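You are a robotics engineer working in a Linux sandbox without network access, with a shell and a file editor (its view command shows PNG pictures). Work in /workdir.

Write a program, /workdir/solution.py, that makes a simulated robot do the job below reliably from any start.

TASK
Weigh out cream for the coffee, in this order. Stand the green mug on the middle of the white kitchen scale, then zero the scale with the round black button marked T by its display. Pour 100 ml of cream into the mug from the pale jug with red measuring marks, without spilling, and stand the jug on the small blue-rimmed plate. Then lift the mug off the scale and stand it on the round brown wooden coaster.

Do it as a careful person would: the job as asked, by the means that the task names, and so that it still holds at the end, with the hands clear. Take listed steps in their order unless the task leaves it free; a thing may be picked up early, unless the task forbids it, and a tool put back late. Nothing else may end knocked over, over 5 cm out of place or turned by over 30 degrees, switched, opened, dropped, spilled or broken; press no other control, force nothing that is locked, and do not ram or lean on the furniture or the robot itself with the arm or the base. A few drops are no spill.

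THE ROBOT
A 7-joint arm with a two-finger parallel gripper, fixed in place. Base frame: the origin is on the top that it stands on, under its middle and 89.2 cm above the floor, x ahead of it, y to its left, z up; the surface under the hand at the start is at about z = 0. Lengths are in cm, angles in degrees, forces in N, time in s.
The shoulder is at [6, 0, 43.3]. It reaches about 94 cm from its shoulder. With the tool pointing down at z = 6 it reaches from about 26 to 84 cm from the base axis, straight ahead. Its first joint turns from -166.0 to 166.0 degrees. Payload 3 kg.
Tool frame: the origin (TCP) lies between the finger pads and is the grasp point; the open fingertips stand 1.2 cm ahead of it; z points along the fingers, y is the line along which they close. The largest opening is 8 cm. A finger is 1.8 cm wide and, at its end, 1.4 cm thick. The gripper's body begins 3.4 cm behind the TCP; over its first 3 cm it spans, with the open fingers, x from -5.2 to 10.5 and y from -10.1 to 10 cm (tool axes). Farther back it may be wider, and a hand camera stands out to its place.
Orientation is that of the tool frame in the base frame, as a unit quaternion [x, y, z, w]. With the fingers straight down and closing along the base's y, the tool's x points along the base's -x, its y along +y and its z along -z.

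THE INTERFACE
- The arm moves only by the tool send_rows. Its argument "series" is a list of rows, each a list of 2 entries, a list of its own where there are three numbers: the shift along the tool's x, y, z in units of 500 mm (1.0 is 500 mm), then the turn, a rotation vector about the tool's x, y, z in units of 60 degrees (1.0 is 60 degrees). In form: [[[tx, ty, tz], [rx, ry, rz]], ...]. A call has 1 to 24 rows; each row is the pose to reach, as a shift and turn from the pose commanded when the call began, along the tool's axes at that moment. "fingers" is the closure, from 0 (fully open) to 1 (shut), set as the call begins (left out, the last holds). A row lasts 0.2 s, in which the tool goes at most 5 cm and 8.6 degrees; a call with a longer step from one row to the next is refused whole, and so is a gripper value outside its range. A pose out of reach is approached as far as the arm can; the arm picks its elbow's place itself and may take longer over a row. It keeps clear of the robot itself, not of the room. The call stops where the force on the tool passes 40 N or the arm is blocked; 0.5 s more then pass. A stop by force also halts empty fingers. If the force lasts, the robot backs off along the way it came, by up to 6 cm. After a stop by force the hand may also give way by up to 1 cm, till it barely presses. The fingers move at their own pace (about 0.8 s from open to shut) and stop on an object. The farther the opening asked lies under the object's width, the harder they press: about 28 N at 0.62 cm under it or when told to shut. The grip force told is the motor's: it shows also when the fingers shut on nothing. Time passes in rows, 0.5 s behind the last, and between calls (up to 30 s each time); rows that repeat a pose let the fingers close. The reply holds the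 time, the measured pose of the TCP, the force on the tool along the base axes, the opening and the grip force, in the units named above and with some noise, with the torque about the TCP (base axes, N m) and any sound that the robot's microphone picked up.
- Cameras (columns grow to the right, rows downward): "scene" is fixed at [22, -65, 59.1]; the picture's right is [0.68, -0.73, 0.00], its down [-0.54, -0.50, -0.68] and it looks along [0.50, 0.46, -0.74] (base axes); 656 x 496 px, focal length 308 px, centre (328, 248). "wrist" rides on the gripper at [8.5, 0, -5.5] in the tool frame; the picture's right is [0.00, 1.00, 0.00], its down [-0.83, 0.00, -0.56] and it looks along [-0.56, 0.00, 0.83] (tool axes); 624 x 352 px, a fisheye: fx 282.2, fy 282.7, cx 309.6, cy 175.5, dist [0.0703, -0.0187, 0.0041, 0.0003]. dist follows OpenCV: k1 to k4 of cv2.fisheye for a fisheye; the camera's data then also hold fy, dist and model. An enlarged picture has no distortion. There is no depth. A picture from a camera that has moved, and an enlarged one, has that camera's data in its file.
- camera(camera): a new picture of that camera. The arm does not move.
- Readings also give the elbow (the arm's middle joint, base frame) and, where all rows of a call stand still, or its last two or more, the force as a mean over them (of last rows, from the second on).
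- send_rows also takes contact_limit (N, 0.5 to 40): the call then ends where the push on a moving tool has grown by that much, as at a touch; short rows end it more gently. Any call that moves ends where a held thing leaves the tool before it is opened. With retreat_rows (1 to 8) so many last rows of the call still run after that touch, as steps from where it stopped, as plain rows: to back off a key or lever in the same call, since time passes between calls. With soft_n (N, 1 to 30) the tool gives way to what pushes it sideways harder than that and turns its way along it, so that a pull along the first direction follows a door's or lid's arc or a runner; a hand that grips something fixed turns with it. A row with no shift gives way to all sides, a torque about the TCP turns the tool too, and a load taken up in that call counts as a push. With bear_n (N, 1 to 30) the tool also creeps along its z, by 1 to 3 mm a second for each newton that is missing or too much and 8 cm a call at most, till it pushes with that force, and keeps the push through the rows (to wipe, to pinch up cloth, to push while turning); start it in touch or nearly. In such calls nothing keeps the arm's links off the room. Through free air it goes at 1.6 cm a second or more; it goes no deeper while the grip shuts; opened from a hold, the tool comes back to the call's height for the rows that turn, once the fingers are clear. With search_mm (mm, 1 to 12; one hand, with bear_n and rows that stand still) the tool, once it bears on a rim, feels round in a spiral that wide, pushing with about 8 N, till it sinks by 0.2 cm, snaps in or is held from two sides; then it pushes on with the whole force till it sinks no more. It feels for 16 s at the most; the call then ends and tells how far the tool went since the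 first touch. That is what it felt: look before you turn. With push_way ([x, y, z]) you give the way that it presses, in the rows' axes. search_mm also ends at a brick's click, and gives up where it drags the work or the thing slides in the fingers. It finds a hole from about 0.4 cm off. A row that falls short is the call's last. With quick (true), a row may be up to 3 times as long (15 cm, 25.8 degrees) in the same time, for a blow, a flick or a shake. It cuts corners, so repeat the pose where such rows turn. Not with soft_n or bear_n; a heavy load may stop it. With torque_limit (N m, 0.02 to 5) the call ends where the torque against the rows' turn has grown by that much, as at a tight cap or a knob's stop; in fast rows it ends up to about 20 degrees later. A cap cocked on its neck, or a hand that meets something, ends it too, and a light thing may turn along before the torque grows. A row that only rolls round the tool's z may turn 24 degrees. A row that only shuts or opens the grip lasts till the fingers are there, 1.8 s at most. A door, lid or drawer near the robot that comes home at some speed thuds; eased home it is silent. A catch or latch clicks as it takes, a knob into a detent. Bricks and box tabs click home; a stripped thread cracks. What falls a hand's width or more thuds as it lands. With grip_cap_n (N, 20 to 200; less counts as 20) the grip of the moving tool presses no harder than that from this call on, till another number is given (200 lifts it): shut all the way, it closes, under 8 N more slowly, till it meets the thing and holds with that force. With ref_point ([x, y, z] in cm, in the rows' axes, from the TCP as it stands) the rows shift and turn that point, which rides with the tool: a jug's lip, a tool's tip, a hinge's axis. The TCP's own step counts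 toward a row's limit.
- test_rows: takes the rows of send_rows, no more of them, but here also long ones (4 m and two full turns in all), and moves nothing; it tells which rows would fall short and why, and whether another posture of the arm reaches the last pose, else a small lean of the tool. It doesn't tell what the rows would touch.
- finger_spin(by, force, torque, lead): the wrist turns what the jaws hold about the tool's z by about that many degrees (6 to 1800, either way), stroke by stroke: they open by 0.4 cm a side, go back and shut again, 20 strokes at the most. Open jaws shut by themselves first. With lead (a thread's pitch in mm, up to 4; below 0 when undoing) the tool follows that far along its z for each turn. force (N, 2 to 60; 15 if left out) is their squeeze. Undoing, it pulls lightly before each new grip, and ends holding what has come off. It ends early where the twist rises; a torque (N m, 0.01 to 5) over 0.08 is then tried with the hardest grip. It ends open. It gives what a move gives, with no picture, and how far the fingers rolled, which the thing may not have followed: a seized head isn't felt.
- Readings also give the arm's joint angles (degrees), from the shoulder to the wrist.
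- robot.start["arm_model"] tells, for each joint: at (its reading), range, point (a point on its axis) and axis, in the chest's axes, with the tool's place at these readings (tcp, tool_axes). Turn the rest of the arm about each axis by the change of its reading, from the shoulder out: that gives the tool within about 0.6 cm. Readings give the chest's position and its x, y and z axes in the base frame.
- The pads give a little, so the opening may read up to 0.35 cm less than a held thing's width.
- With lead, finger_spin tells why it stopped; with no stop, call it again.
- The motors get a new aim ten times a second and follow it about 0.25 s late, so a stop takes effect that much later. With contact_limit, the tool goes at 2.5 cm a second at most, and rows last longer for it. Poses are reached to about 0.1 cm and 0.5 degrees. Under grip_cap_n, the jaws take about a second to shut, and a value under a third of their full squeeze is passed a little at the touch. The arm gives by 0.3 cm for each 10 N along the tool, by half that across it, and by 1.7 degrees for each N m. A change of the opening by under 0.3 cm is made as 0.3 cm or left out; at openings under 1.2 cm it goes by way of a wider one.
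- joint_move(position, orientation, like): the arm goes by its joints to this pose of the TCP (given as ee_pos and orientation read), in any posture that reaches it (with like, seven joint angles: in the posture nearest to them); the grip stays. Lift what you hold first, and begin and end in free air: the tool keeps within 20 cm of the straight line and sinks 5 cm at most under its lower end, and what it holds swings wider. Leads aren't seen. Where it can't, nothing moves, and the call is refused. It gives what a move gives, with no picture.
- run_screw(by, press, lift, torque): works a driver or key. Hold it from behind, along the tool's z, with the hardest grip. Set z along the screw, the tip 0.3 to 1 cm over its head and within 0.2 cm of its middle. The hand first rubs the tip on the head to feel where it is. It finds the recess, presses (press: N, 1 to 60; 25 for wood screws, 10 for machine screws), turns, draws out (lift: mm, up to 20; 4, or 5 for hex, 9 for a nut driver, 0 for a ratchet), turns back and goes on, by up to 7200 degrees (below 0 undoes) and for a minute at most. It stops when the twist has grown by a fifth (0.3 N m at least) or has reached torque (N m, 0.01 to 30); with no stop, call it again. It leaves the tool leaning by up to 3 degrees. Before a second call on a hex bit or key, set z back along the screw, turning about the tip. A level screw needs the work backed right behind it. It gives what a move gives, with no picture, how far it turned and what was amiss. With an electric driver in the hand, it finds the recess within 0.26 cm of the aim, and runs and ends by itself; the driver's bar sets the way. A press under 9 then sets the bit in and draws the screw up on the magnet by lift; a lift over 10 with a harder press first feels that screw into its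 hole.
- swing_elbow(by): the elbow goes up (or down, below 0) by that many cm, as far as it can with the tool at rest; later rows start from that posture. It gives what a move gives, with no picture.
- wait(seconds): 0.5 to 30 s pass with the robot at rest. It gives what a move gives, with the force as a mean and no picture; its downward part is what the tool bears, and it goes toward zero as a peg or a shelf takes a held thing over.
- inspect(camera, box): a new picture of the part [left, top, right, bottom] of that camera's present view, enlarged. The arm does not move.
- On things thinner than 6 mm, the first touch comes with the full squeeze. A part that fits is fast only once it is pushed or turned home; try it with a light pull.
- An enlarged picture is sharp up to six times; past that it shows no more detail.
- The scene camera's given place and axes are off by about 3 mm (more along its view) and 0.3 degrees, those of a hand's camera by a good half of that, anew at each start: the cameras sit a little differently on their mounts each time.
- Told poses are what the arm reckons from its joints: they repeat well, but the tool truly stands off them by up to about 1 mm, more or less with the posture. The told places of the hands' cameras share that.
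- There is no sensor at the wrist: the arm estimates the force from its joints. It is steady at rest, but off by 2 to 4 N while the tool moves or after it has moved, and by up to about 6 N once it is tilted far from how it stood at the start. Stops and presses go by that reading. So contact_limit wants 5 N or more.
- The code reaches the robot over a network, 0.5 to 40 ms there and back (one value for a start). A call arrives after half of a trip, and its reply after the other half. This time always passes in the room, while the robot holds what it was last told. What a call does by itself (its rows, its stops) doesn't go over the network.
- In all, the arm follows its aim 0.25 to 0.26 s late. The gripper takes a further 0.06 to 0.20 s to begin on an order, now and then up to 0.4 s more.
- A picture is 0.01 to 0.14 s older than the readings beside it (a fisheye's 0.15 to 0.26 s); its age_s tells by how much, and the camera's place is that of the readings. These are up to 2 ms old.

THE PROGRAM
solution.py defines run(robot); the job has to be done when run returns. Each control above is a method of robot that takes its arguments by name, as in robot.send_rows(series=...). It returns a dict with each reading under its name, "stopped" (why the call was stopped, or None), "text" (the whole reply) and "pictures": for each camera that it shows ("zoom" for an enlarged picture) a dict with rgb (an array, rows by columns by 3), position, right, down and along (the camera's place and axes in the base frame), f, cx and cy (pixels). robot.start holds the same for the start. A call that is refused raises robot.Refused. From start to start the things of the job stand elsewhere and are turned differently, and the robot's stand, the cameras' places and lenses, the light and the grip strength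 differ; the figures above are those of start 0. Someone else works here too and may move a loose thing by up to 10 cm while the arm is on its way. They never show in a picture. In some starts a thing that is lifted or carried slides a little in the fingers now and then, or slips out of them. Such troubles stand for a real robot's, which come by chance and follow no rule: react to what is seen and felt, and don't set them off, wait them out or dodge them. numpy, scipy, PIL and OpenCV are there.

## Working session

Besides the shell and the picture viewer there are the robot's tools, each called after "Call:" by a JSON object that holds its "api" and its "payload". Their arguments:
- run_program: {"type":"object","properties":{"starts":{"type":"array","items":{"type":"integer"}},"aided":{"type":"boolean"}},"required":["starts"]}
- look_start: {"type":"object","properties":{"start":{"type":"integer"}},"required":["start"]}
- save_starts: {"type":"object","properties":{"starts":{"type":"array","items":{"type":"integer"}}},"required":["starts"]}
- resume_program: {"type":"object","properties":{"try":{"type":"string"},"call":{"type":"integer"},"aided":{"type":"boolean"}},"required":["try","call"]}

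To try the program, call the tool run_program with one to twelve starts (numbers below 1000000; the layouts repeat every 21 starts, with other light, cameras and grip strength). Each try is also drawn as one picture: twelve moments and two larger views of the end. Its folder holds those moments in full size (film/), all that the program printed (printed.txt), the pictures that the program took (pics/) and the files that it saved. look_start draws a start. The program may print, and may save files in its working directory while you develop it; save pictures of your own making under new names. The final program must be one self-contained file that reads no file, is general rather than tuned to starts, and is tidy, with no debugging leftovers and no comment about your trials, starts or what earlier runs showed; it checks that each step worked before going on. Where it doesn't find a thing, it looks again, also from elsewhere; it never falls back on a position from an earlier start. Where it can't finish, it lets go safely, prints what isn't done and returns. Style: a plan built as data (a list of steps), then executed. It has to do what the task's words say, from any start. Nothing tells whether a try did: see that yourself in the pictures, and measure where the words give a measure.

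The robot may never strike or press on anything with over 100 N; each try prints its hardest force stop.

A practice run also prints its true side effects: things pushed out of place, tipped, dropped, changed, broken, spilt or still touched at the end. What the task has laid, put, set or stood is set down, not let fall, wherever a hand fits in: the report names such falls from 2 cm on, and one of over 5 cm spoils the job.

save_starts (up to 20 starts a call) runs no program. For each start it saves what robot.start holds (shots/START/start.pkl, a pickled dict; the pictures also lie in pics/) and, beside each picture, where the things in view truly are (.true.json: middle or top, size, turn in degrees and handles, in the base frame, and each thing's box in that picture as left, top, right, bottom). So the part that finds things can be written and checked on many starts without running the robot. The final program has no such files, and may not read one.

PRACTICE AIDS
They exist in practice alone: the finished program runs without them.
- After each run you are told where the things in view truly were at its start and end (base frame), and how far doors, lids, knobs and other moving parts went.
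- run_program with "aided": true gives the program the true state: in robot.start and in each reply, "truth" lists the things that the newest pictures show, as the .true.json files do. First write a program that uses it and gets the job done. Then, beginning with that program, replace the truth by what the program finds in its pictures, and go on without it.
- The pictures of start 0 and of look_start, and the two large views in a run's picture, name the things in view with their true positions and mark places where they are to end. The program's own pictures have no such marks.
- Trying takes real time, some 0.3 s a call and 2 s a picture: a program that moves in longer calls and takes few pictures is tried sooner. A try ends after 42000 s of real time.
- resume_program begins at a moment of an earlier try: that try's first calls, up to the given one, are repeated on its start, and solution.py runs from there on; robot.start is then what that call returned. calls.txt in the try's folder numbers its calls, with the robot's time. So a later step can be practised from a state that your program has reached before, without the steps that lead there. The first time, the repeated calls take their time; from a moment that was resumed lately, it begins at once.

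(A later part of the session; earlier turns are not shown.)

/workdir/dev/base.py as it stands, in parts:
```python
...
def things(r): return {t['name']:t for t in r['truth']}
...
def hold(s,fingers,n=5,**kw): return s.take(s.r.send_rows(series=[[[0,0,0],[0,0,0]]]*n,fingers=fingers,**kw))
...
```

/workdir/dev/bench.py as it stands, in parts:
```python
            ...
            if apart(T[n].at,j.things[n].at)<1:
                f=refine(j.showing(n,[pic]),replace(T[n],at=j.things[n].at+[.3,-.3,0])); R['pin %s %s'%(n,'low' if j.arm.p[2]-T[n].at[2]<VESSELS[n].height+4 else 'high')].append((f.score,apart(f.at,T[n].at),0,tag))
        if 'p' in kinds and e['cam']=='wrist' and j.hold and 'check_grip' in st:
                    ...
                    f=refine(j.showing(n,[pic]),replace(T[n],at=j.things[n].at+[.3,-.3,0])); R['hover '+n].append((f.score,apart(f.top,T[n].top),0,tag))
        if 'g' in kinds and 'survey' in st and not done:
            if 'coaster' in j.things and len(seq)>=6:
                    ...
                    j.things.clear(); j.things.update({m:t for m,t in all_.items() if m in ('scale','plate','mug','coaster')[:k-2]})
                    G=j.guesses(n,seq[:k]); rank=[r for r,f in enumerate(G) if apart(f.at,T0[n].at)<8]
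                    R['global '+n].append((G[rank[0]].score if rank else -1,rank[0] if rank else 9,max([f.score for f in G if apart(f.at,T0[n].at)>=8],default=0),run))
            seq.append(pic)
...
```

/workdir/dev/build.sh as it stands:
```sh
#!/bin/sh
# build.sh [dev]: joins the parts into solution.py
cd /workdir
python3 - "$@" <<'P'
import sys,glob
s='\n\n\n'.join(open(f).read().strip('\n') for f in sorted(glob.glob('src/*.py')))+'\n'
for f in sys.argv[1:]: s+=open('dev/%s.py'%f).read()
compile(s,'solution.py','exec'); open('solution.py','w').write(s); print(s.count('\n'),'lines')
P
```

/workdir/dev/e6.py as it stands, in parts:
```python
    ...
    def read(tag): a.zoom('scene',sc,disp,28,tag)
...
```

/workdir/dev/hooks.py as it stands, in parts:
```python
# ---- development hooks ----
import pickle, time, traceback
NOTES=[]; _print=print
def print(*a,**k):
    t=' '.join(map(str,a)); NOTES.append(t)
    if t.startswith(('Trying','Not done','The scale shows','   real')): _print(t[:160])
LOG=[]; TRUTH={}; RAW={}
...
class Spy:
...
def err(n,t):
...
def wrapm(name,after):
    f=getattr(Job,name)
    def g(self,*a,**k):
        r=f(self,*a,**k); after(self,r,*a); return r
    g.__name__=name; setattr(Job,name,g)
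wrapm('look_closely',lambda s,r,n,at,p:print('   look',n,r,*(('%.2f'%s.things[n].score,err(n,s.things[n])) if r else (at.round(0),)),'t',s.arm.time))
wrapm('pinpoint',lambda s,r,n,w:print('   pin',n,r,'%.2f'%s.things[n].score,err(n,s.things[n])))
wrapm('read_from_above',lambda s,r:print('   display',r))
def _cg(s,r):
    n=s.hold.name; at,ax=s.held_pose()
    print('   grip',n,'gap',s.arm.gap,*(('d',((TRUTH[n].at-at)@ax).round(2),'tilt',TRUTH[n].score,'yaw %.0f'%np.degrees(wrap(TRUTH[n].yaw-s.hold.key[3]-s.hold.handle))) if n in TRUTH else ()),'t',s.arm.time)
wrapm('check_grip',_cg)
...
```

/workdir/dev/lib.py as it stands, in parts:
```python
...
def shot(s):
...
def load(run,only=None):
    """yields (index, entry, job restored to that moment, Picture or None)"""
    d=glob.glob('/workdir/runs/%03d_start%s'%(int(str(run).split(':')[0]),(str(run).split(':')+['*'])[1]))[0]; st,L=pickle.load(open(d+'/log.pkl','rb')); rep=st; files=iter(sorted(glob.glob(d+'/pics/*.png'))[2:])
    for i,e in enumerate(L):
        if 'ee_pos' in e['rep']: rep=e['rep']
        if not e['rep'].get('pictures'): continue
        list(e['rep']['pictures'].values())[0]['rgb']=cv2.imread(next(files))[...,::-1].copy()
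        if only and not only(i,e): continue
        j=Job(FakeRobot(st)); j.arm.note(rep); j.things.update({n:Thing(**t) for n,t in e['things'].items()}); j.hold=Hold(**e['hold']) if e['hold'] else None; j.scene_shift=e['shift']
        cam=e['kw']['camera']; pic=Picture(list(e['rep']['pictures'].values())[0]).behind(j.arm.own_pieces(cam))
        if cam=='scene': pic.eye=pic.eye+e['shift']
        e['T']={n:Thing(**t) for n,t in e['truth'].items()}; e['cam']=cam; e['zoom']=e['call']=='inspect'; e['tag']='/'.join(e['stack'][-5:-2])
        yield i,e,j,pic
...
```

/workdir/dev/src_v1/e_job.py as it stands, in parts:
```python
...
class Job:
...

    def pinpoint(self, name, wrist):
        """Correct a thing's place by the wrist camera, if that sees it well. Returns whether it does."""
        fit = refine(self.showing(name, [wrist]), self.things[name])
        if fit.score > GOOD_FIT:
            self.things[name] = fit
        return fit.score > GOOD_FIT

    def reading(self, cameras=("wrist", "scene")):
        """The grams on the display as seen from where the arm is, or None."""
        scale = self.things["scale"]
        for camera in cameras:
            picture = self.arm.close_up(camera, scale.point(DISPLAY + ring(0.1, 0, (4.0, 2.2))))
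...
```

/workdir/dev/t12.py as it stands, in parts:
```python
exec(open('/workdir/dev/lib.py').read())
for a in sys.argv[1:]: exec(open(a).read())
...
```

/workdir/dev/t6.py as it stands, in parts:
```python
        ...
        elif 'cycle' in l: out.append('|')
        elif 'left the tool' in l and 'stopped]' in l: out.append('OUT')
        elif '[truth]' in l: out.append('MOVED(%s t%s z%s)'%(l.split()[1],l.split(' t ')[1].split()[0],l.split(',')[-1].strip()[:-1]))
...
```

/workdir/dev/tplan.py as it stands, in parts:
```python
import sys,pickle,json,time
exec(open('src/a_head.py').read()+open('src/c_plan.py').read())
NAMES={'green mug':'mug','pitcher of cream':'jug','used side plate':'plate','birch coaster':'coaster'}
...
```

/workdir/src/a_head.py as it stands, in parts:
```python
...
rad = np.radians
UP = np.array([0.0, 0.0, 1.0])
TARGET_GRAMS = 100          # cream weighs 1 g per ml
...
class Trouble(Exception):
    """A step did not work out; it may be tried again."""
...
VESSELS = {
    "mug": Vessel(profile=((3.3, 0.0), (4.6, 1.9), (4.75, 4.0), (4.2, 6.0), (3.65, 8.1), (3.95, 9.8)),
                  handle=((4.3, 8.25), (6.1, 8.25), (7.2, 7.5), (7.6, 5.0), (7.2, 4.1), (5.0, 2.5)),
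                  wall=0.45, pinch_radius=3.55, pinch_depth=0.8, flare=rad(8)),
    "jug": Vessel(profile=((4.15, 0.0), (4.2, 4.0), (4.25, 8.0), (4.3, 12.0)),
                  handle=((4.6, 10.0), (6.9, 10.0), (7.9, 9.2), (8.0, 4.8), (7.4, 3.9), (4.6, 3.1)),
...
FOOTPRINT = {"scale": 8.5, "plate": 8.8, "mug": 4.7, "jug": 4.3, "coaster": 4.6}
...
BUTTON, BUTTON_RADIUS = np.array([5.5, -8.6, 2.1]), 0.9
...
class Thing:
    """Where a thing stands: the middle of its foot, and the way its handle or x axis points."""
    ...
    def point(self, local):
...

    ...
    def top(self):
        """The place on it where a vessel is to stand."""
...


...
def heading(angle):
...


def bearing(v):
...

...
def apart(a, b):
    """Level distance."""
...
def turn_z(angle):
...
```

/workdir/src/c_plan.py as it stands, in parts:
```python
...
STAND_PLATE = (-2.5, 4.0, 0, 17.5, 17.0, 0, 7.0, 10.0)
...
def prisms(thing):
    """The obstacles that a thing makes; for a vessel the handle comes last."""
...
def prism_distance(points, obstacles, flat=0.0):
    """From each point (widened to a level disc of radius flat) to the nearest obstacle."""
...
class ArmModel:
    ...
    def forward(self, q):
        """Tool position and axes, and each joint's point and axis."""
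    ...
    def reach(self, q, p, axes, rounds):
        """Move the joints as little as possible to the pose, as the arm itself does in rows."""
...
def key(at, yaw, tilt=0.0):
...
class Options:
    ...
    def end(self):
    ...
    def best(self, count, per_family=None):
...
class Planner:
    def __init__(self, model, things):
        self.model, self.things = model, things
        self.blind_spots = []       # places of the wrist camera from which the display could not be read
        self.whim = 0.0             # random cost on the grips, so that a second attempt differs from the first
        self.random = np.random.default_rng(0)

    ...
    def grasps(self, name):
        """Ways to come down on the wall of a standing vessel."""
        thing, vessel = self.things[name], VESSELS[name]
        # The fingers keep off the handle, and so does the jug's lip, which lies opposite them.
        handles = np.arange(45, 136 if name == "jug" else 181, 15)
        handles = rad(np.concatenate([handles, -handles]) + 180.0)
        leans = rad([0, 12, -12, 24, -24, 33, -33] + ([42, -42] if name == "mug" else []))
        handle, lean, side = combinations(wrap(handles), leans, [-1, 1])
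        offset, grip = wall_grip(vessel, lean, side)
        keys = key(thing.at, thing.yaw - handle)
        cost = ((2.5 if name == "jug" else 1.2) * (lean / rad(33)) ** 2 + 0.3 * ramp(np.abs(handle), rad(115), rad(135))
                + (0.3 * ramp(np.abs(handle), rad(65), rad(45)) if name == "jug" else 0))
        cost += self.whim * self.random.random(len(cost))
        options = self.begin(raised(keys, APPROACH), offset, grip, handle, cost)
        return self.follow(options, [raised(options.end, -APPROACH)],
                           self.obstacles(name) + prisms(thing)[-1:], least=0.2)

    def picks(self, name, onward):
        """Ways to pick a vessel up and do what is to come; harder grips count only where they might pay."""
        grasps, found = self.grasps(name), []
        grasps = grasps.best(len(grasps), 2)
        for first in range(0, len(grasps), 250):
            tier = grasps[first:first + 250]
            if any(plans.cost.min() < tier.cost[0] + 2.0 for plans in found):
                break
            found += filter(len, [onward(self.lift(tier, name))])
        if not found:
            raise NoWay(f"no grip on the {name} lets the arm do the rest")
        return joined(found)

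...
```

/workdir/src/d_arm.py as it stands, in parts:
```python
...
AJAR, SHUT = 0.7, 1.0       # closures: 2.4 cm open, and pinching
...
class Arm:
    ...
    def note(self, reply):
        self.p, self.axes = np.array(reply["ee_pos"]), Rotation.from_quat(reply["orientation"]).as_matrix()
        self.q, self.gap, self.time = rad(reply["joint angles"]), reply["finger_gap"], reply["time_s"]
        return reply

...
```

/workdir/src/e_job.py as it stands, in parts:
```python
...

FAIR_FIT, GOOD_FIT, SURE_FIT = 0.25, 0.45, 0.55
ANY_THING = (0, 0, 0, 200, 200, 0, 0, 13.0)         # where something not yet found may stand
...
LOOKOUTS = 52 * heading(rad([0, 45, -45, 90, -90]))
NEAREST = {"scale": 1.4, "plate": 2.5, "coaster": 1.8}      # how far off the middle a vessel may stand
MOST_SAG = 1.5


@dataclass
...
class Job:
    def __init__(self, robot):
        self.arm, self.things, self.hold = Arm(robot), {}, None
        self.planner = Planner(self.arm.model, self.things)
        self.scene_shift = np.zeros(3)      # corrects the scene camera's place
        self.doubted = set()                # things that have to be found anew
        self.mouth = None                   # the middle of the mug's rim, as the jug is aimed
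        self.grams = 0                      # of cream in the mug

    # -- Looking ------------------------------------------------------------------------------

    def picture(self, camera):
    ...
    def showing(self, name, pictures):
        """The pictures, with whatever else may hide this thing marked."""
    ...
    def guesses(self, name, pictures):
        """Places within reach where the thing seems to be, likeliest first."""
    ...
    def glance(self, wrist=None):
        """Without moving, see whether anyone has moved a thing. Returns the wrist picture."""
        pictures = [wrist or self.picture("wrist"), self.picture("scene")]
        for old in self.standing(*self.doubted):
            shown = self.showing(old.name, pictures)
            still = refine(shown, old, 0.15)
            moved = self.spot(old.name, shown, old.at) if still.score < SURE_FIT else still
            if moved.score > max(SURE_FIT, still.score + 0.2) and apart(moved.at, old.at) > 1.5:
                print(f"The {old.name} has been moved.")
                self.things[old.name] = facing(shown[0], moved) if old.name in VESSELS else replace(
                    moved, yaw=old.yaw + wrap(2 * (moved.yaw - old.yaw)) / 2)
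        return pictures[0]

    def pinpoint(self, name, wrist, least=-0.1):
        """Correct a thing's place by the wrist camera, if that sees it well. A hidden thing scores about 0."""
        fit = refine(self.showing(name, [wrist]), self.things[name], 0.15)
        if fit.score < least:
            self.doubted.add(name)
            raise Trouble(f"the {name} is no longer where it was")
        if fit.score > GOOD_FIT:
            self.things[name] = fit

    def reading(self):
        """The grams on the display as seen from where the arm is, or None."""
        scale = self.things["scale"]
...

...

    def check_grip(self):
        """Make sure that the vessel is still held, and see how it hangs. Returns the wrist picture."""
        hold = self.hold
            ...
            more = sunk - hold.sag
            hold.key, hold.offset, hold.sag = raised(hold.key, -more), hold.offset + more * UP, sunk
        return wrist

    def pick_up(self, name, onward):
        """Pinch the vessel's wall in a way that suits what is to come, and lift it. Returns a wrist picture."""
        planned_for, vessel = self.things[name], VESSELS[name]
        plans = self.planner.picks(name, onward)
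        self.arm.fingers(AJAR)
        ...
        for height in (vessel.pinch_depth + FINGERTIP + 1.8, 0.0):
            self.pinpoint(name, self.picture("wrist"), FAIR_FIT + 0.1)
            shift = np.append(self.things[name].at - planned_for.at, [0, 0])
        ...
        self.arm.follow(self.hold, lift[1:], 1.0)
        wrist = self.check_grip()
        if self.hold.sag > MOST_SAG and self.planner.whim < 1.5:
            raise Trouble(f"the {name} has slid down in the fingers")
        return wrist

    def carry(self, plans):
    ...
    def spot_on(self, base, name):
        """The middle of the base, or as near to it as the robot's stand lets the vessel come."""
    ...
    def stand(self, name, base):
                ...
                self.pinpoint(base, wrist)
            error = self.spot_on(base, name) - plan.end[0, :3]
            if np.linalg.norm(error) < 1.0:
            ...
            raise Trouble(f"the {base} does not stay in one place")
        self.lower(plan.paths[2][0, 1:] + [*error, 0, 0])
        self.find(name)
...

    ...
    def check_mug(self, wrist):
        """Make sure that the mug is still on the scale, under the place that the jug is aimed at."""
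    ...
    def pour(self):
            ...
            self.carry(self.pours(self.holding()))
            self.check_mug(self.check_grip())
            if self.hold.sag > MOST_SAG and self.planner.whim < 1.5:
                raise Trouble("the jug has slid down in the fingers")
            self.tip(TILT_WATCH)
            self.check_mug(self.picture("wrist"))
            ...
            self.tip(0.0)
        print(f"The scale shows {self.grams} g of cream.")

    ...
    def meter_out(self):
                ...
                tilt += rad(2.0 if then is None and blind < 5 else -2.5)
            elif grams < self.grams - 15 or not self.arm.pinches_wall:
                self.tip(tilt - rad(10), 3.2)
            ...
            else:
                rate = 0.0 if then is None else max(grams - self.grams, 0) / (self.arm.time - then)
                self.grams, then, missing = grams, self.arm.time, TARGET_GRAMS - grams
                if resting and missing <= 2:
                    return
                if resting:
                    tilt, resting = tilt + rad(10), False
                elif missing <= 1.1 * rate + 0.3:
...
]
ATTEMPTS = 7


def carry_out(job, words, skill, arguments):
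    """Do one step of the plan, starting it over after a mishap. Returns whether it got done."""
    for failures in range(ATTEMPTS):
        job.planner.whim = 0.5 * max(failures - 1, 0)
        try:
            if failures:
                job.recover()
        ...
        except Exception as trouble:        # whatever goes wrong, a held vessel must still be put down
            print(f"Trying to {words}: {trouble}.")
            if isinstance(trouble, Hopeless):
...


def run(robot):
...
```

```bash
cd /workdir; cat > dev/ed.py <<'E'
def edit(p,pairs):
    p='/workdir/'+p; s=open(p).read()
    for a,b in pairs:
        if isinstance(a,tuple):
            i=s.index(a[0]); j=s.index(a[1],i); s=s[:i]+b+s[j:]
        else:
            assert s.count(a)==1,(p,a,s.count(a)); s=s.replace(a,b)
    open(p,'w').write(s)
E
python3 - <<'E'
exec(open('dev/ed.py').read())
edit('src/c_plan.py',[
('''        self.whim = 0.0             # random cost on the grips, so that a second attempt differs from the first
''',''),
('        cost += self.whim * self.random.random(len(cost))\n',''),
(('    def picks(','        for first'),'''    def picks(self, name, onward, whim):
        """Ways to pick a vessel up and do what is to come; harder grips count only where they might pay.

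        Each grip gets a random cost of up to whim, so that a later attempt can differ from the first.
        """
        grasps, found = self.grasps(name), []
        grasps = replace(grasps, cost=grasps.cost + whim * self.random.random(len(grasps))).best(len(grasps), 2)
'''),
])
edit('src/e_job.py',[
('''        self.grams = 0                      # of cream in the mug
''','''        self.grams = 0                      # of cream in the mug
        self.failures = 0                   # in the step at hand
'''),
('self.planner.picks(name, onward)','self.planner.picks(name, onward, 0.5 * max(self.failures - 1, 0))'),
('''    def check_grip(self):
        """Make sure that the vessel is still held, and see how it hangs. Returns the wrist picture."""''','''    def check_grip(self, firm=False):
        """Make sure that the vessel is still held (firmly, if asked), and see how it hangs. Returns the picture."""'''),
('''hold.offset + more * UP, sunk
''','''hold.offset + more * UP, sunk
        if firm and hold.sag > MOST_SAG and self.failures < ATTEMPTS - 3:
            raise Trouble(f"the {hold.name} has slid down in the fingers")
'''),
('''        wrist = self.check_grip()
        if self.hold.sag > MOST_SAG and self.planner.whim < 1.5:
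            raise Trouble(f"the {name} has slid down in the fingers")
        return wrist
''','''        return self.check_grip(firm=True)
'''),
('''            self.check_mug(self.check_grip())
            if self.hold.sag > MOST_SAG and self.planner.whim < 1.5:
                raise Trouble("the jug has slid down in the fingers")
''','''            self.check_mug(self.check_grip(firm=True))
'''),
('error = self.spot_on(base, name) - plan.end[0, :3]','error = (self.spot_on(base, name) - plan.end[0, :3])[:2]'),
('[*error, 0, 0])','[*error, 0, 0, 0])'),
('''            elif grams < self.grams - 15 or not self.arm.pinches_wall:''','''            elif not (-15 < grams - self.grams < 60 and self.arm.pinches_wall):'''),
('''                rate = 0.0 if then is None else max(grams - self.grams, 0) / (self.arm.time - then)
                self.grams, then, missing = grams, self.arm.time, TARGET_GRAMS - grams
                if resting and missing <= 2:
                    return
''','''                rate = 0.0 if then is None else max(grams - self.grams, 0) / (self.arm.time - then)
                self.grams, missing = grams, TARGET_GRAMS - grams
                if missing <= 2 and (resting or then is None):
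                    return
                then = self.arm.time
'''),
('MOST_SAG = 1.5\n','MOST_SAG = 1.5\nATTEMPTS = 7\n'),
(']\nATTEMPTS = 7\n',']\n'),
('''    for failures in range(ATTEMPTS):
        job.planner.whim = 0.5 * max(failures - 1, 0)
        try:
''','''    for failures in range(ATTEMPTS):
        job.failures = failures
        try:
'''),
])
edit('dev/hooks.py',[
("g(self,*a,**k):\n        r=f(self,*a,**k); after(self,r,*a); return r","g(self,*a,**k):\n        r=None\n        try: r=f(self,*a,**k); return r\n        finally: after(self,r,*a)"),
("wrapm('pinpoint',lambda s,r,n,w:print('   pin',n,r,'%.2f'%s.things[n].score,err(n,s.things[n])))","wrapm('pinpoint',lambda s,r,n,w,l=0:print('   pin',n,'%.2f'%LAST[0],err(n,s.things[n])))\nLAST=[0,0]; _refine=refine; _sag=sag\ndef refine(*a):\n    r=_refine(*a); LAST[0]=r.score; return r\ndef sag(*a):\n    LAST[1]=_sag(*a); return LAST[1]\nwrapm('reading',lambda s,r:print('   pour %.1f'%np.degrees(s.hold.key[4]),r,s.arm.time) if s.hold else None)"),
("print('   grip',n,'gap',s.arm.gap,","print('   grip',n,'gap',s.arm.gap,'sag %.1f/%.1f'%(LAST[1],s.hold.sag),"),
("if t.startswith(('Trying'","if t.startswith('Trying') and not isinstance(sys.exc_info()[1],Trouble): NOTES.append(traceback.format_exc())\n    if t.startswith(('Trying'"),
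("import pickle, time, traceback","import pickle, time, traceback, sys"),
])
E
cat > dev/mock.py <<'E'
"""mock.py layouts [events]: kinematic stand-in for the robot, perception by truth; tests control flow and planning"""
exec(open('/workdir/dev/lib.py').read())
import traceback
W=None
def refine(pics,t,tether=0):
    T=W.T[t.name]
    return replace(T,at=T.at+[*W.rng.normal(size=2)*.12,0],yaw=T.yaw,score=.75) if apart(T.at,t.at)<2 and abs(T.at[2]-t.at[2])<.5 else replace(t,score=-.5)
def best_near(pics,name,c,taken,half=12):
    T=W.T[name]; ok=np.abs(T.at-c)[:2].max()<=12.5 and prism_distance(T.at+.3*UP,taken)>=FOOTPRINT[name]-1
    return replace(T,at=np.append(T.at[:2],c[2]),score=.75) if ok else Thing(name,c,0,-.3)
def facing(p,t): return replace(t,yaw=W.T[t.name].yaw)
def sag(*a): return W.slid
def read_display(p,s):
    if W.held and W.blind>0 and W.tilt()>rad(40): W.blind-=1; return None
    return round(W.weight()-W.tare)
class Pic:
    eye=np.zeros(3)
    def behind(s,*a,**k): return s
Arm.picture=lambda s,c:Pic(); Arm.close_up=lambda s,c,p:Pic()
class World:
    Refused=type('Refused',(Exception,),{})
    def __init__(s,layout,seed,rate):
        s.start,s.T=shot(layout); s.m=ArmModel(s.start); s.q=rad(s.start['joint angles']); s.aim=s.pose(); s.t=0; s.gap=8; s.held=None; s.slid=0; s.tare=0; s.cream=0
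        s.rng=np.random.default_rng(seed); s.rate=rate; s.blind=12 if s.rng.random()<rate/2 else 0; s.moves=int(s.rng.random()<rate*2); s.ev=[]; s.minclear=9
    def pose(s): p,a=s.m.forward(s.q[None])[:2]; return p[0],a[0]
    def weight(s): return (380+s.cream)*(prism_distance(s.T['mug'].at*[1,1,0],prisms(s.T['scale']))<.1 and s.held!='mug')
    def floor(s,at): return max([0]+[s.T[b].top[2] for b in('scale','plate','coaster') if prism_distance(at*[1,1,0],prisms(s.T[b]))<.1])
    def obj(s):
        p,a=s.pose(); A=a@s.rel[1]; return p+a@s.rel[0]-s.slid*A[:,2],A
    def tilt(s): return np.arccos(min(1,s.obj()[1][2,2]))
    def drop(s):
        at,A=s.obj(); s.T[s.held]=Thing(s.held,np.append(at[:2],s.floor(at)),bearing(A[:,0])); fall=at[2]-s.floor(at); s.held=None; s.slid=0; return fall
    def reply(s,stopped=None):
        p,a=s.pose(); s.t+=.5
        if stopped: s.aim=p,a
        return dict(ee_pos=p.tolist(),orientation=Rotation.from_matrix(a).as_quat().tolist(),**{'joint angles':np.degrees(s.q).tolist()},finger_gap=s.gap,time_s=s.t,stopped=stopped)
    def flow(s,dt):
        s.t+=dt
        if s.held=='jug':
            f=max(0,np.degrees(s.tilt())-54-.09*s.cream)**2*dt; s.cream+=f
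            if f>0:
                at,A=s.obj()
                if apart(at+A@[0,0,12],s.T['mug'].at)>4.6: s.ev.append('SPILL')
    def wait(s,seconds): s.flow(seconds); return s.reply()
    def targets(s,series):
        r=np.array(series); return s.aim[0]+50*r[:,0]@s.aim[1].T,s.aim[1]@Rotation.from_rotvec(60*r[:,1],degrees=True).as_matrix()
    def test_rows(s,series): return {}
    def mover(s):
        if not s.moves or s.rng.random()>.04: return
        n=s.rng.choice(list(s.T))
        if n==s.held or any(apart(s.T[v].at,s.T[n].at)<6 for v in VESSELS if v!=n) or (s.held and s.tilt()>.5) or s.pose()[0][2]<15: return
        at=s.T[n].at+s.rng.uniform(3,10)*heading(s.rng.uniform(0,7)); at[2]=s.floor(at) if n in VESSELS else 0
        obs=[p for m,t in s.T.items() if m!=n and not(at[2]>0 and m not in VESSELS) for p in prisms(t)]+[(*STAND_PLATE[:6],0,10)]
        if prism_distance(at,obs)>FOOTPRINT[n]+(6 if n=='scale' else 2) and np.hypot(*at[:2])<80: s.T[n]=replace(s.T[n],at=at); s.moves-=1; s.ev.append('move %s @%.0f'%(n,s.t))
    def joint_move(s,position,orientation,like):
        assert not s.held; s.q=rad(like); s.aim=s.pose(); s.t+=3; s.mover(); s.mover(); return s.reply()
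    def send_rows(s,series,fingers=None,contact_limit=None):
        assert 1<=len(series)<=24; r=np.array([[[0]*3]*2]+series); d=np.diff(r,axis=0)
        assert np.linalg.norm(d[:,0],axis=1).max()*50<=5 and np.linalg.norm(d[:,1],axis=1).max()*60<=8.6,'step'
        s.mover(); p,a=s.pose()
        if fingers==AJAR:
            if s.held:
                n=s.held; f=s.drop()
                if f>.3: s.ev.append('LET FALL %s %.1f'%(n,f))
            s.gap=2.4
        if fingers==SHUT:
            s.gap=0
            for n,v in VESSELS.items():
                t=s.T[n]
                if abs(apart(p,t.at)-v.pinch_radius)<1.2 and p[2]-t.at[2]<v.height+.5: s.held=n; s.gap=.6; s.rel=((t.at-p)@a,a.T@turn_z(t.yaw))
        P,A=s.targets(series); event=s.rng.integers(len(P)) if s.held and s.rng.random()<s.rate*.12 and s.tilt()<.1 else -1
        for i,(p,a) in enumerate(zip(P,A)):
            old=s.q; z0=s.pose()[0][2]; q,miss,st=s.m.reach(s.q[None],p[None],a[None],6); s.q=q[0]; s.flow(.2)
            if miss[0]>1: s.ev.append('short')
            if s.held:
                at,B=s.obj()
                if at[2]<s.floor(at)-.05 and p[2]<z0-.01: s.q=old; return s.reply('touch')
                if i==event and at[2]>s.floor(at)+2.3:
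                    if s.rng.random()<.5 and s.slid<1: s.slid+=s.rng.uniform(.5,2.2); s.ev.append('slide %s %.1f @%.0f'%(s.held,s.slid,s.t))
                    else: s.ev.append('slip %s @%.0f'%(s.held,s.t)); s.drop(); s.gap=0; return s.reply('left the tool')
            elif s.gap==0 and np.linalg.norm(p+1.2*a[:,2]-s.T['scale'].point(BUTTON-[0,0,.2]))<.7 and p[2]<3.2: s.tare=s.weight(); return s.reply('touch')
        s.aim=P[-1],A[-1]; return s.reply()
_p=print
rate=float(sys.argv[2]) if len(sys.argv)>2 else 0
for a in sys.argv[1].split(','):
    L=int(a); W=World(L%21,L,rate); out=[]; t0=time.time()
    def print(*a):
        t=' '.join(map(str,a))
        if t.startswith('Trying') and not isinstance(sys.exc_info()[1],Trouble): _p(traceback.format_exc()[-600:])
        if not t.startswith(('Done','The scale')): out.append(t.replace('Trying to ','')[:14]+'…'+t.split(': ')[-1][:52] if t.startswith('Try') else t)
    run(W); T=W.T
    ok=apart(T['mug'].at,T['coaster'].at)<1.5 and apart(T['jug'].at,T['plate'].at)<2.5 and abs(W.cream-100)<5 and not W.held
    _p(L,'OK ' if ok else 'BAD','%.0f g, sim %.0f cpu %.0f'%(W.cream,W.t,time.time()-t0),list(dict.fromkeys(W.ev)),out,flush=True)
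E
export OPENBLAS_NUM_THREADS=1; (python3 dev/mock.py 0,1,2,4,5,6,7,8,9,10 > /tmp/b0.txt 2>&1) & (python3 dev/mock.py 11,12,13,14,15,16,17,18,19,20 > /tmp/b1.txt 2>&1); wait; cat /tmp/b0.txt /tmp/b1.txt | cut -c1-400 | head -60
```

```text
0 OK  100 g, sim 170 cpu 9 [] []
1 OK  100 g, sim 175 cpu 8 [] []
2 OK  100 g, sim 178 cpu 13 [] []
4 OK  100 g, sim 172 cpu 8 [] []
5 OK  100 g, sim 166 cpu 7 [] []
6 OK  100 g, sim 166 cpu 9 [] []
7 OK  100 g, sim 169 cpu 7 [] []
8 OK  100 g, sim 163 cpu 8 [] []
9 OK  100 g, sim 173 cpu 7 [] []
10 OK  100 g, sim 172 cpu 9 [] []
11 OK  100 g, sim 165 cpu 7 [] []
12 OK  100 g, sim 171 cpu 9 [] []
13 OK  100 g, sim 176 cpu 9 [] []
14 OK  100 g, sim 176 cpu 8 [] []
15 OK  100 g, sim 171 cpu 9 [] []
16 OK  100 g, sim 171 cpu 8 [] []
17 OK  100 g, sim 171 cpu 7 [] []
18 OK  100 g, sim 167 cpu 8 [] []
19 OK  100 g, sim 177 cpu 12 [] []
20 OK  100 g, sim 173 cpu 7 [] []
```

```bash
cd /workdir; export OPENBLAS_NUM_THREADS=1; (python3 dev/mock.py $(seq -s, 46 65) 0.5 > /tmp/b0.txt 2>&1) & (sed -i 's/f=refine(j.showing(n,\[pic\]),replace(T\[n\],at=j.things\[n\].at+\[.3,-.3,0\]))/f=refine(j.showing(n,[pic]),replace(T[n],at=j.things[n].at+[.3,-.3,0]),.15)/g; s/j.hold=Hold(\*\*e\[.hold.\])/XX/' dev/bench.py; sed -i "s/j.hold=Hold(\*\*e\['hold'\])/j.hold=Hold(**{{'came_from':'way_back'}.get(k,k):v for k,v in e['hold'].items()})/" dev/lib.py
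python3 - <<'E'
exec(open('dev/ed.py').read())
edit('dev/bench.py',[("        if 'g' in kinds and","""        if 'p' in kinds and e['cam']=='wrist' and j.hold and 'check_grip' in st and 'pour' in st and apart(T['mug'].at,j.hold.key[:3])<12:
            for n in ('mug','scale'):
                f=refine(j.showing(n,[pic]),j.things[n],.15); R['pour '+n].append((f.score,apart(f.at,T[n].at),0,tag))
        if 'p' in kinds and e['cam']=='wrist' and j.hold and 'check_grip' in st:
            for n in ('scale','plate','coaster','mug'):
                if n in T and n!=j.hold.name and apart(T[n].at,j.hold.key[:3])<(12 if n=='mug' else 6):
                    for k in range(3):
                        f=refine(j.showing(n,[pic]),replace(T[n],at=T[n].at+7*heading(k*2.1)),.15); R['gone '+n].append((-f.score,0,0,tag))
        if 'g' in kinds and"""),
("G=j.guesses(n,seq[:k]); rank=[r for r,f in enumerate(G) if apart(f.at,T0[n].at)<8]","G=j.guesses(n,seq[:k]); rank=[r for r,f in enumerate(G) if apart(f,T0[n].at)<8]"),
("(G[rank[0]].score if rank else -1,rank[0] if rank else 9,max([f.score for f in G if apart(f.at,T0[n].at)>=8],default=0),run)","(-rank[0] if rank else -9,0,len(G),run)")])
E
python3 dev/bench.py cp | cut -c1-175 > /tmp/b1.txt 2>&1); wait; cat /tmp/b0.txt | cut -c1-420 | head -50; cat /tmp/b1.txt
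```

```text
46 OK  100 g, sim 199 cpu 10 ['move scale @17', 'slip jug @125'] ['stand the jug …a move was cut short (left the tool).']
47 OK  100 g, sim 178 cpu 8 ['move mug @142'] ['stand the mug …the mug is no longer where it was.']
48 OK  100 g, sim 186 cpu 11 ['slip jug @72'] ['pour 100 ml of…a move was cut short (left the tool).']
49 OK  100 g, sim 170 cpu 7 ['move coaster @73'] ['The coaster has been moved.']
50 OK  100 g, sim 168 cpu 8 ['slide mug 1.4 @33'] []
51 OK  100 g, sim 172 cpu 6 ['slide mug 0.6 @36'] []
52 OK  100 g, sim 172 cpu 8 [] []
53 OK  98 g, sim 178 cpu 6 [] []
54 OK  98 g, sim 187 cpu 9 ['move scale @25'] []
55 OK  100 g, sim 176 cpu 8 ['move jug @20'] []
56 OK  100 g, sim 222 cpu 8 ['slip jug @126', 'move coaster @140', 'slip jug @148'] ['stand the jug …a move was cut short (left the tool).', 'The coaster has been moved.', 'stand the jug …a move was cut short (left the tool).']
57 OK  100 g, sim 192 cpu 11 ['move plate @68', 'slip mug @152'] ['The plate has been moved.', 'stand the mug …a move was cut short (left the tool).']
58 OK  100 g, sim 171 cpu 7 ['move jug @17'] []
59 OK  100 g, sim 289 cpu 13 ['move mug @61', 'slip mug @113', 'slip mug @133'] ['The mug has been moved.', 'pour 100 ml of…the mug is no longer where it was.', 'pour 100 ml of…a move was cut short (left the tool).', 'pour 100 ml of…a move was cut short (left the tool).']
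60 OK  100 g, sim 200 cpu 11 ['move mug @145', 'slip mug @164'] ['stand the mug …the mug is no longer where it was.', 'stand the mug …a move was cut short (left the tool).']
61 BAD 100 g, sim 192 cpu 12 ['move mug @24', 'slip mug @175'] ['stand the mug …the mug is no longer where it was.', 'stand the mug …a move was cut short (left the tool).']
62 OK  100 g, sim 171 cpu 6 ['move scale @6', 'slide jug 0.9 @81'] []
63 OK  100 g, sim 186 cpu 10 ['move mug @129'] ['stand the mug …the mug is no longer where it was.']
64 OK  100 g, sim 176 cpu 8 ['move jug @6'] []
65 BAD 0 g, sim 84 cpu 2 ['move mug @6', 'slip mug @38'] ['stand the mug …a move was cut short (left the tool).', 'stand the mug …the mug is not to be seen standing anywhere.', 'Not done: stand the mug on the middle of the scale; zero the scale; pour 100 ml of cream into the mug; stand the jug on the plate; stand the mug on the coaster; see that all is as it should be.']
close coaster    n=13  score min 0.57 p10 0.63 med 0.70 | err med 0.20 max 0.32 | 3rd max 0.00 | worst 12:0/10(0.57,0.1) 14:19/11(0.62,0.2) 14:20/9(0.63,0.2) | maxerr 14:8/9
close jug        n=13  score min 0.62 p10 0.65 med 0.69 | err med 0.21 max 0.34 | 3rd max 2.00 | worst 14:5/11(0.62,0.2) 14:1/12(0.65,0.1) 14:8/11(0.66,0.3) | maxerr 14:8/11
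close jug up     n=12  score min 0.75 p10 0.76 med 0.82 | err med 0.30 max 0.56 | 3rd max 2.00 | worst 14:7/179(0.75,0.4) 14:7/217(0.76,0.4) 14:7/200(0.78,0.2) | maxerr 14:5/1
close mug        n=17  score min 0.58 p10 0.60 med 0.66 | err med 0.22 max 0.46 | 3rd max 3.00 | worst 12:0/8(0.58,0.1) 14:19/8(0.59,0.2) 14:10/7(0.62,0.2) | maxerr 14:2/23
close mug up     n=25  score min 0.37 p10 0.49 med 0.69 | err med 0.22 max 0.51 | 3rd max 2.00 | worst 12:0/216(0.37,0.2) 14:19/162(0.48,0.3) 14:20/166(0.48,0.1) | maxerr 14:5
close plate      n=13  score min 0.81 p10 0.83 med 0.87 | err med 0.17 max 0.34 | 3rd max 0.00 | worst 14:2/5(0.81,0.0) 12:0/5(0.83,0.1) 14:4/5(0.84,0.1) | maxerr 14:7/5
close scale      n=13  score min 0.72 p10 0.73 med 0.76 | err med 0.20 max 0.35 | 3rd max 0.29 | worst 14:8/3(0.72,0.2) 14:19/3(0.73,0.3) 14:1/3(0.74,0.3) | maxerr 14:1/3
false coaster    n=51  score min -0.24 p10 -0.12 med 0.24 | err med 0.00 max 0.00 | 3rd max 0.00 | worst 14:20/12(-0.24,0.0) 14:6/7(-0.18,0.0) 14:9/20(-0.15,0.0) | maxerr 14:2
false jug        n=48  score min -0.22 p10 -0.21 med -0.14 | err med 0.00 max 0.00 | 3rd max 0.00 | worst 14:6/9(-0.22,0.0) 12:0/3(-0.22,0.0) 14:6/3(-0.22,0.0) | maxerr 14:6/9
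false mug        n=47  score min -0.34 p10 -0.09 med 0.35 | err med 0.00 max 0.00 | 3rd max 0.00 | worst 14:1/10(-0.34,0.0) 14:5/11(-0.28,0.0) 14:19/14(-0.26,0.0) | maxerr 14:
false plate      n=47  score min -0.27 p10 -0.22 med -0.11 | err med 0.00 max 0.00 | 3rd max 0.00 | worst 14:5/3(-0.27,0.0) 14:10/3(-0.26,0.0) 12:0/3(-0.25,0.0) | maxerr 14:5/
false scale      n=36  score min -0.37 p10 -0.27 med -0.16 | err med 0.00 max 0.00 | 3rd max 0.00 | worst 14:9/5(-0.37,0.0) 14:7/5(-0.29,0.0) 14:9/10(-0.28,0.0) | maxerr 14:9/
gone coaster     n=30  score min -0.56 p10 -0.33 med 0.51 | err med 0.00 max 0.00 | 3rd max 0.00 | worst 14:5/152(-0.56,0.0) 14:7/230(-0.50,0.0) 14:9/161(-0.34,0.0) | maxerr 1
gone mug         n=90  score min -0.23 p10 -0.16 med 0.10 | err med 0.00 max 0.00 | 3rd max 0.00 | worst 14:5/57(-0.23,0.0) 14:10/154(-0.22,0.0) 14:19/125(-0.21,0.0) | maxerr 
gone plate       n=30  score min -0.13 p10 -0.04 med 0.02 | err med 0.00 max 0.00 | 3rd max 0.00 | worst 14:9/140(-0.13,0.0) 12:0/185(-0.09,0.0) 14:1/131(-0.05,0.0) | maxerr 1
gone scale       n=69  score min -0.56 p10 -0.33 med -0.01 | err med 0.00 max 0.00 | 3rd max 0.00 | worst 14:9/157(-0.56,0.0) 12:0/28(-0.54,0.0) 14:5/148(-0.53,0.0) | maxerr 1
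hover coaster    n=10  score min 0.52 p10 0.57 med 0.65 | err med 0.23 max 0.65 | 3rd max 0.00 | worst 14:19/151(0.52,0.7) 14:20/158(0.58,0.3) 14:1/152(0.63,0.2) | maxerr 14:1
hover plate      n=10  score min 0.71 p10 0.73 med 0.81 | err med 0.20 max 0.38 | 3rd max 0.00 | worst 14:4/125(0.71,0.1) 14:7/171(0.74,0.2) 12:0/185(0.76,0.1) | maxerr 14:20/
hover scale      n=23  score min 0.38 p10 0.59 med 0.67 | err med 0.19 max 0.50 | 3rd max 0.00 | worst 14:7/40(0.38,0.4) 14:8/144(0.47,0.4) 12:0/28(0.59,0.0) | maxerr 14:6/24
pin jug high     n=21  score min 0.49 p10 0.59 med 0.66 | err med 0.21 max 0.37 | 3rd max 0.00 | worst 14:9/56(0.49,0.2) 14:19/51(0.57,0.3) 14:10/73(0.59,0.2) | maxerr 14:6/13
pin jug low      n=20  score min 0.46 p10 0.50 med 0.53 | err med 0.23 max 0.46 | 3rd max 0.00 | worst 14:5/48(0.46,0.2) 14:9/58(0.47,0.1) 14:10/75(0.51,0.2) | maxerr 14:6/138
pin mug high     n=28  score min 0.50 p10 0.63 med 0.74 | err med 0.20 max 0.41 | 3rd max 0.00 | worst 12:0/195(0.50,0.2) 12:0/198(0.62,0.3) 12:0/14(0.62,0.1) | maxerr 14:8/14
pin mug low      n=24  score min 0.41 p10 0.67 med 0.75 | err med 0.25 max 0.43 | 3rd max 0.00 | worst 14:7/32(0.41,0.4) 12:0/200(0.66,0.3) 14:8/16(0.66,0.4) | maxerr 14:8/16
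pour mug         n=20  score min 0.70 p10 0.70 med 0.76 | err med 0.18 max 0.48 | 3rd max 0.00 | worst 14:7/72(0.70,0.3) 14:6/56(0.70,0.1) 14:6/236(0.70,0.1) | maxerr 14:19/61
pour scale       n=20  score min 0.41 p10 0.54 med 0.58 | err med 0.30 max 0.48 | 3rd max 0.00 | worst 14:9/67(0.41,0.2) 14:8/56(0.52,0.2) 14:19/61(0.54,0.4) | maxerr 14:6/101
```

```bash
cd /workdir; python3 - <<'E'
exec(open('dev/ed.py').read())
edit('src/e_job.py',[
('"coaster": 1.8}','"coaster": 1.3}'),
('if still.score < SURE_FIT else still','if still.score < SURE_FIT + 0.1 else still'),
(('    def pinpoint(','    def reading('),'''    def pinpoint(self, name, wrist):
        """Make sure by the wrist camera that a thing is where it is thought to be, and correct its place."""
        fit = refine(self.showing(name, [wrist]), self.things[name], 0.15)
        # A thing that is mostly hidden scores about 0; when that keeps happening, it has to do.
        if fit.score < (FAIR_FIT if self.failures < 3 else -0.1):
            self.doubted.add(name)
            raise Trouble(f"the {name} is no longer where it was")
        if fit.score > GOOD_FIT:
            self.things[name] = fit

'''),
('self.pinpoint(name, self.picture("wrist"), FAIR_FIT + 0.1)','self.pinpoint(name, self.picture("wrist"))'),
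('FAIR_FIT, GOOD_FIT, SURE_FIT = 0.25,','FAIR_FIT, GOOD_FIT, SURE_FIT = 0.28,'),
])
E
export OPENBLAS_NUM_THREADS=1; (python3 dev/mock.py 46,59,60,61 0.5 2>&1 | cut -c1-200 > /tmp/b0.txt) & python3 dev/bench.py g | cut -c1-200; wait; cat /tmp/b0.txt; sh dev/build.sh hooks
```

```text
global coaster   n=13  score min 0.00 p10 0.00 med 0.00 | err med 0.00 max 0.00 | 3rd max 2.00 | worst 12:0(0.00,0.0) 14:1(0.00,0.0) 14:10(0.00,0.0) | maxerr 12:0
global jug       n=13  score min -9.00 p10 0.00 med 0.00 | err med 0.00 max 0.00 | 3rd max 2.00 | worst 14:10(-9.00,0.0) 14:13(0.00,0.0) 14:19(0.00,0.0) | maxerr 14:10
global mug       n=13  score min 0.00 p10 0.00 med 0.00 | err med 0.00 max 0.00 | 3rd max 2.00 | worst 12:0(0.00,0.0) 14:10(0.00,0.0) 14:13(0.00,0.0) | maxerr 12:0
global plate     n=13  score min 0.00 p10 0.00 med 0.00 | err med 0.00 max 0.00 | 3rd max 2.00 | worst 12:0(0.00,0.0) 14:1(0.00,0.0) 14:10(0.00,0.0) | maxerr 12:0
global scale     n=13  score min 0.00 p10 0.00 med 0.00 | err med 0.00 max 0.00 | 3rd max 16.00 | worst 14:19(0.00,0.0) 14:4(0.00,0.0) 14:1(0.00,0.0) | maxerr 14:19
46 OK  100 g, sim 199 cpu 9 ['move scale @17', 'slip jug @125'] ['stand the jug …a move was cut short (left the tool).']
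59 OK  100 g, sim 289 cpu 13 ['move mug @61', 'slip mug @113', 'slip mug @133'] ['The mug has been moved.', 'pour 100 ml of…the mug is no longer where it was.', 'pour 100 ml of…a move was cut short (l
60 OK  100 g, sim 200 cpu 11 ['move mug @145', 'slip mug @164'] ['stand the mug …the mug is no longer where it was.', 'stand the mug …a move was cut short (left the tool).']
61 OK  100 g, sim 222 cpu 14 ['move mug @24', 'slip mug @175'] ['stand the mug …the mug is no longer where it was.', 'stand the mug …a move was cut short (left the tool).']
1660 lines
```

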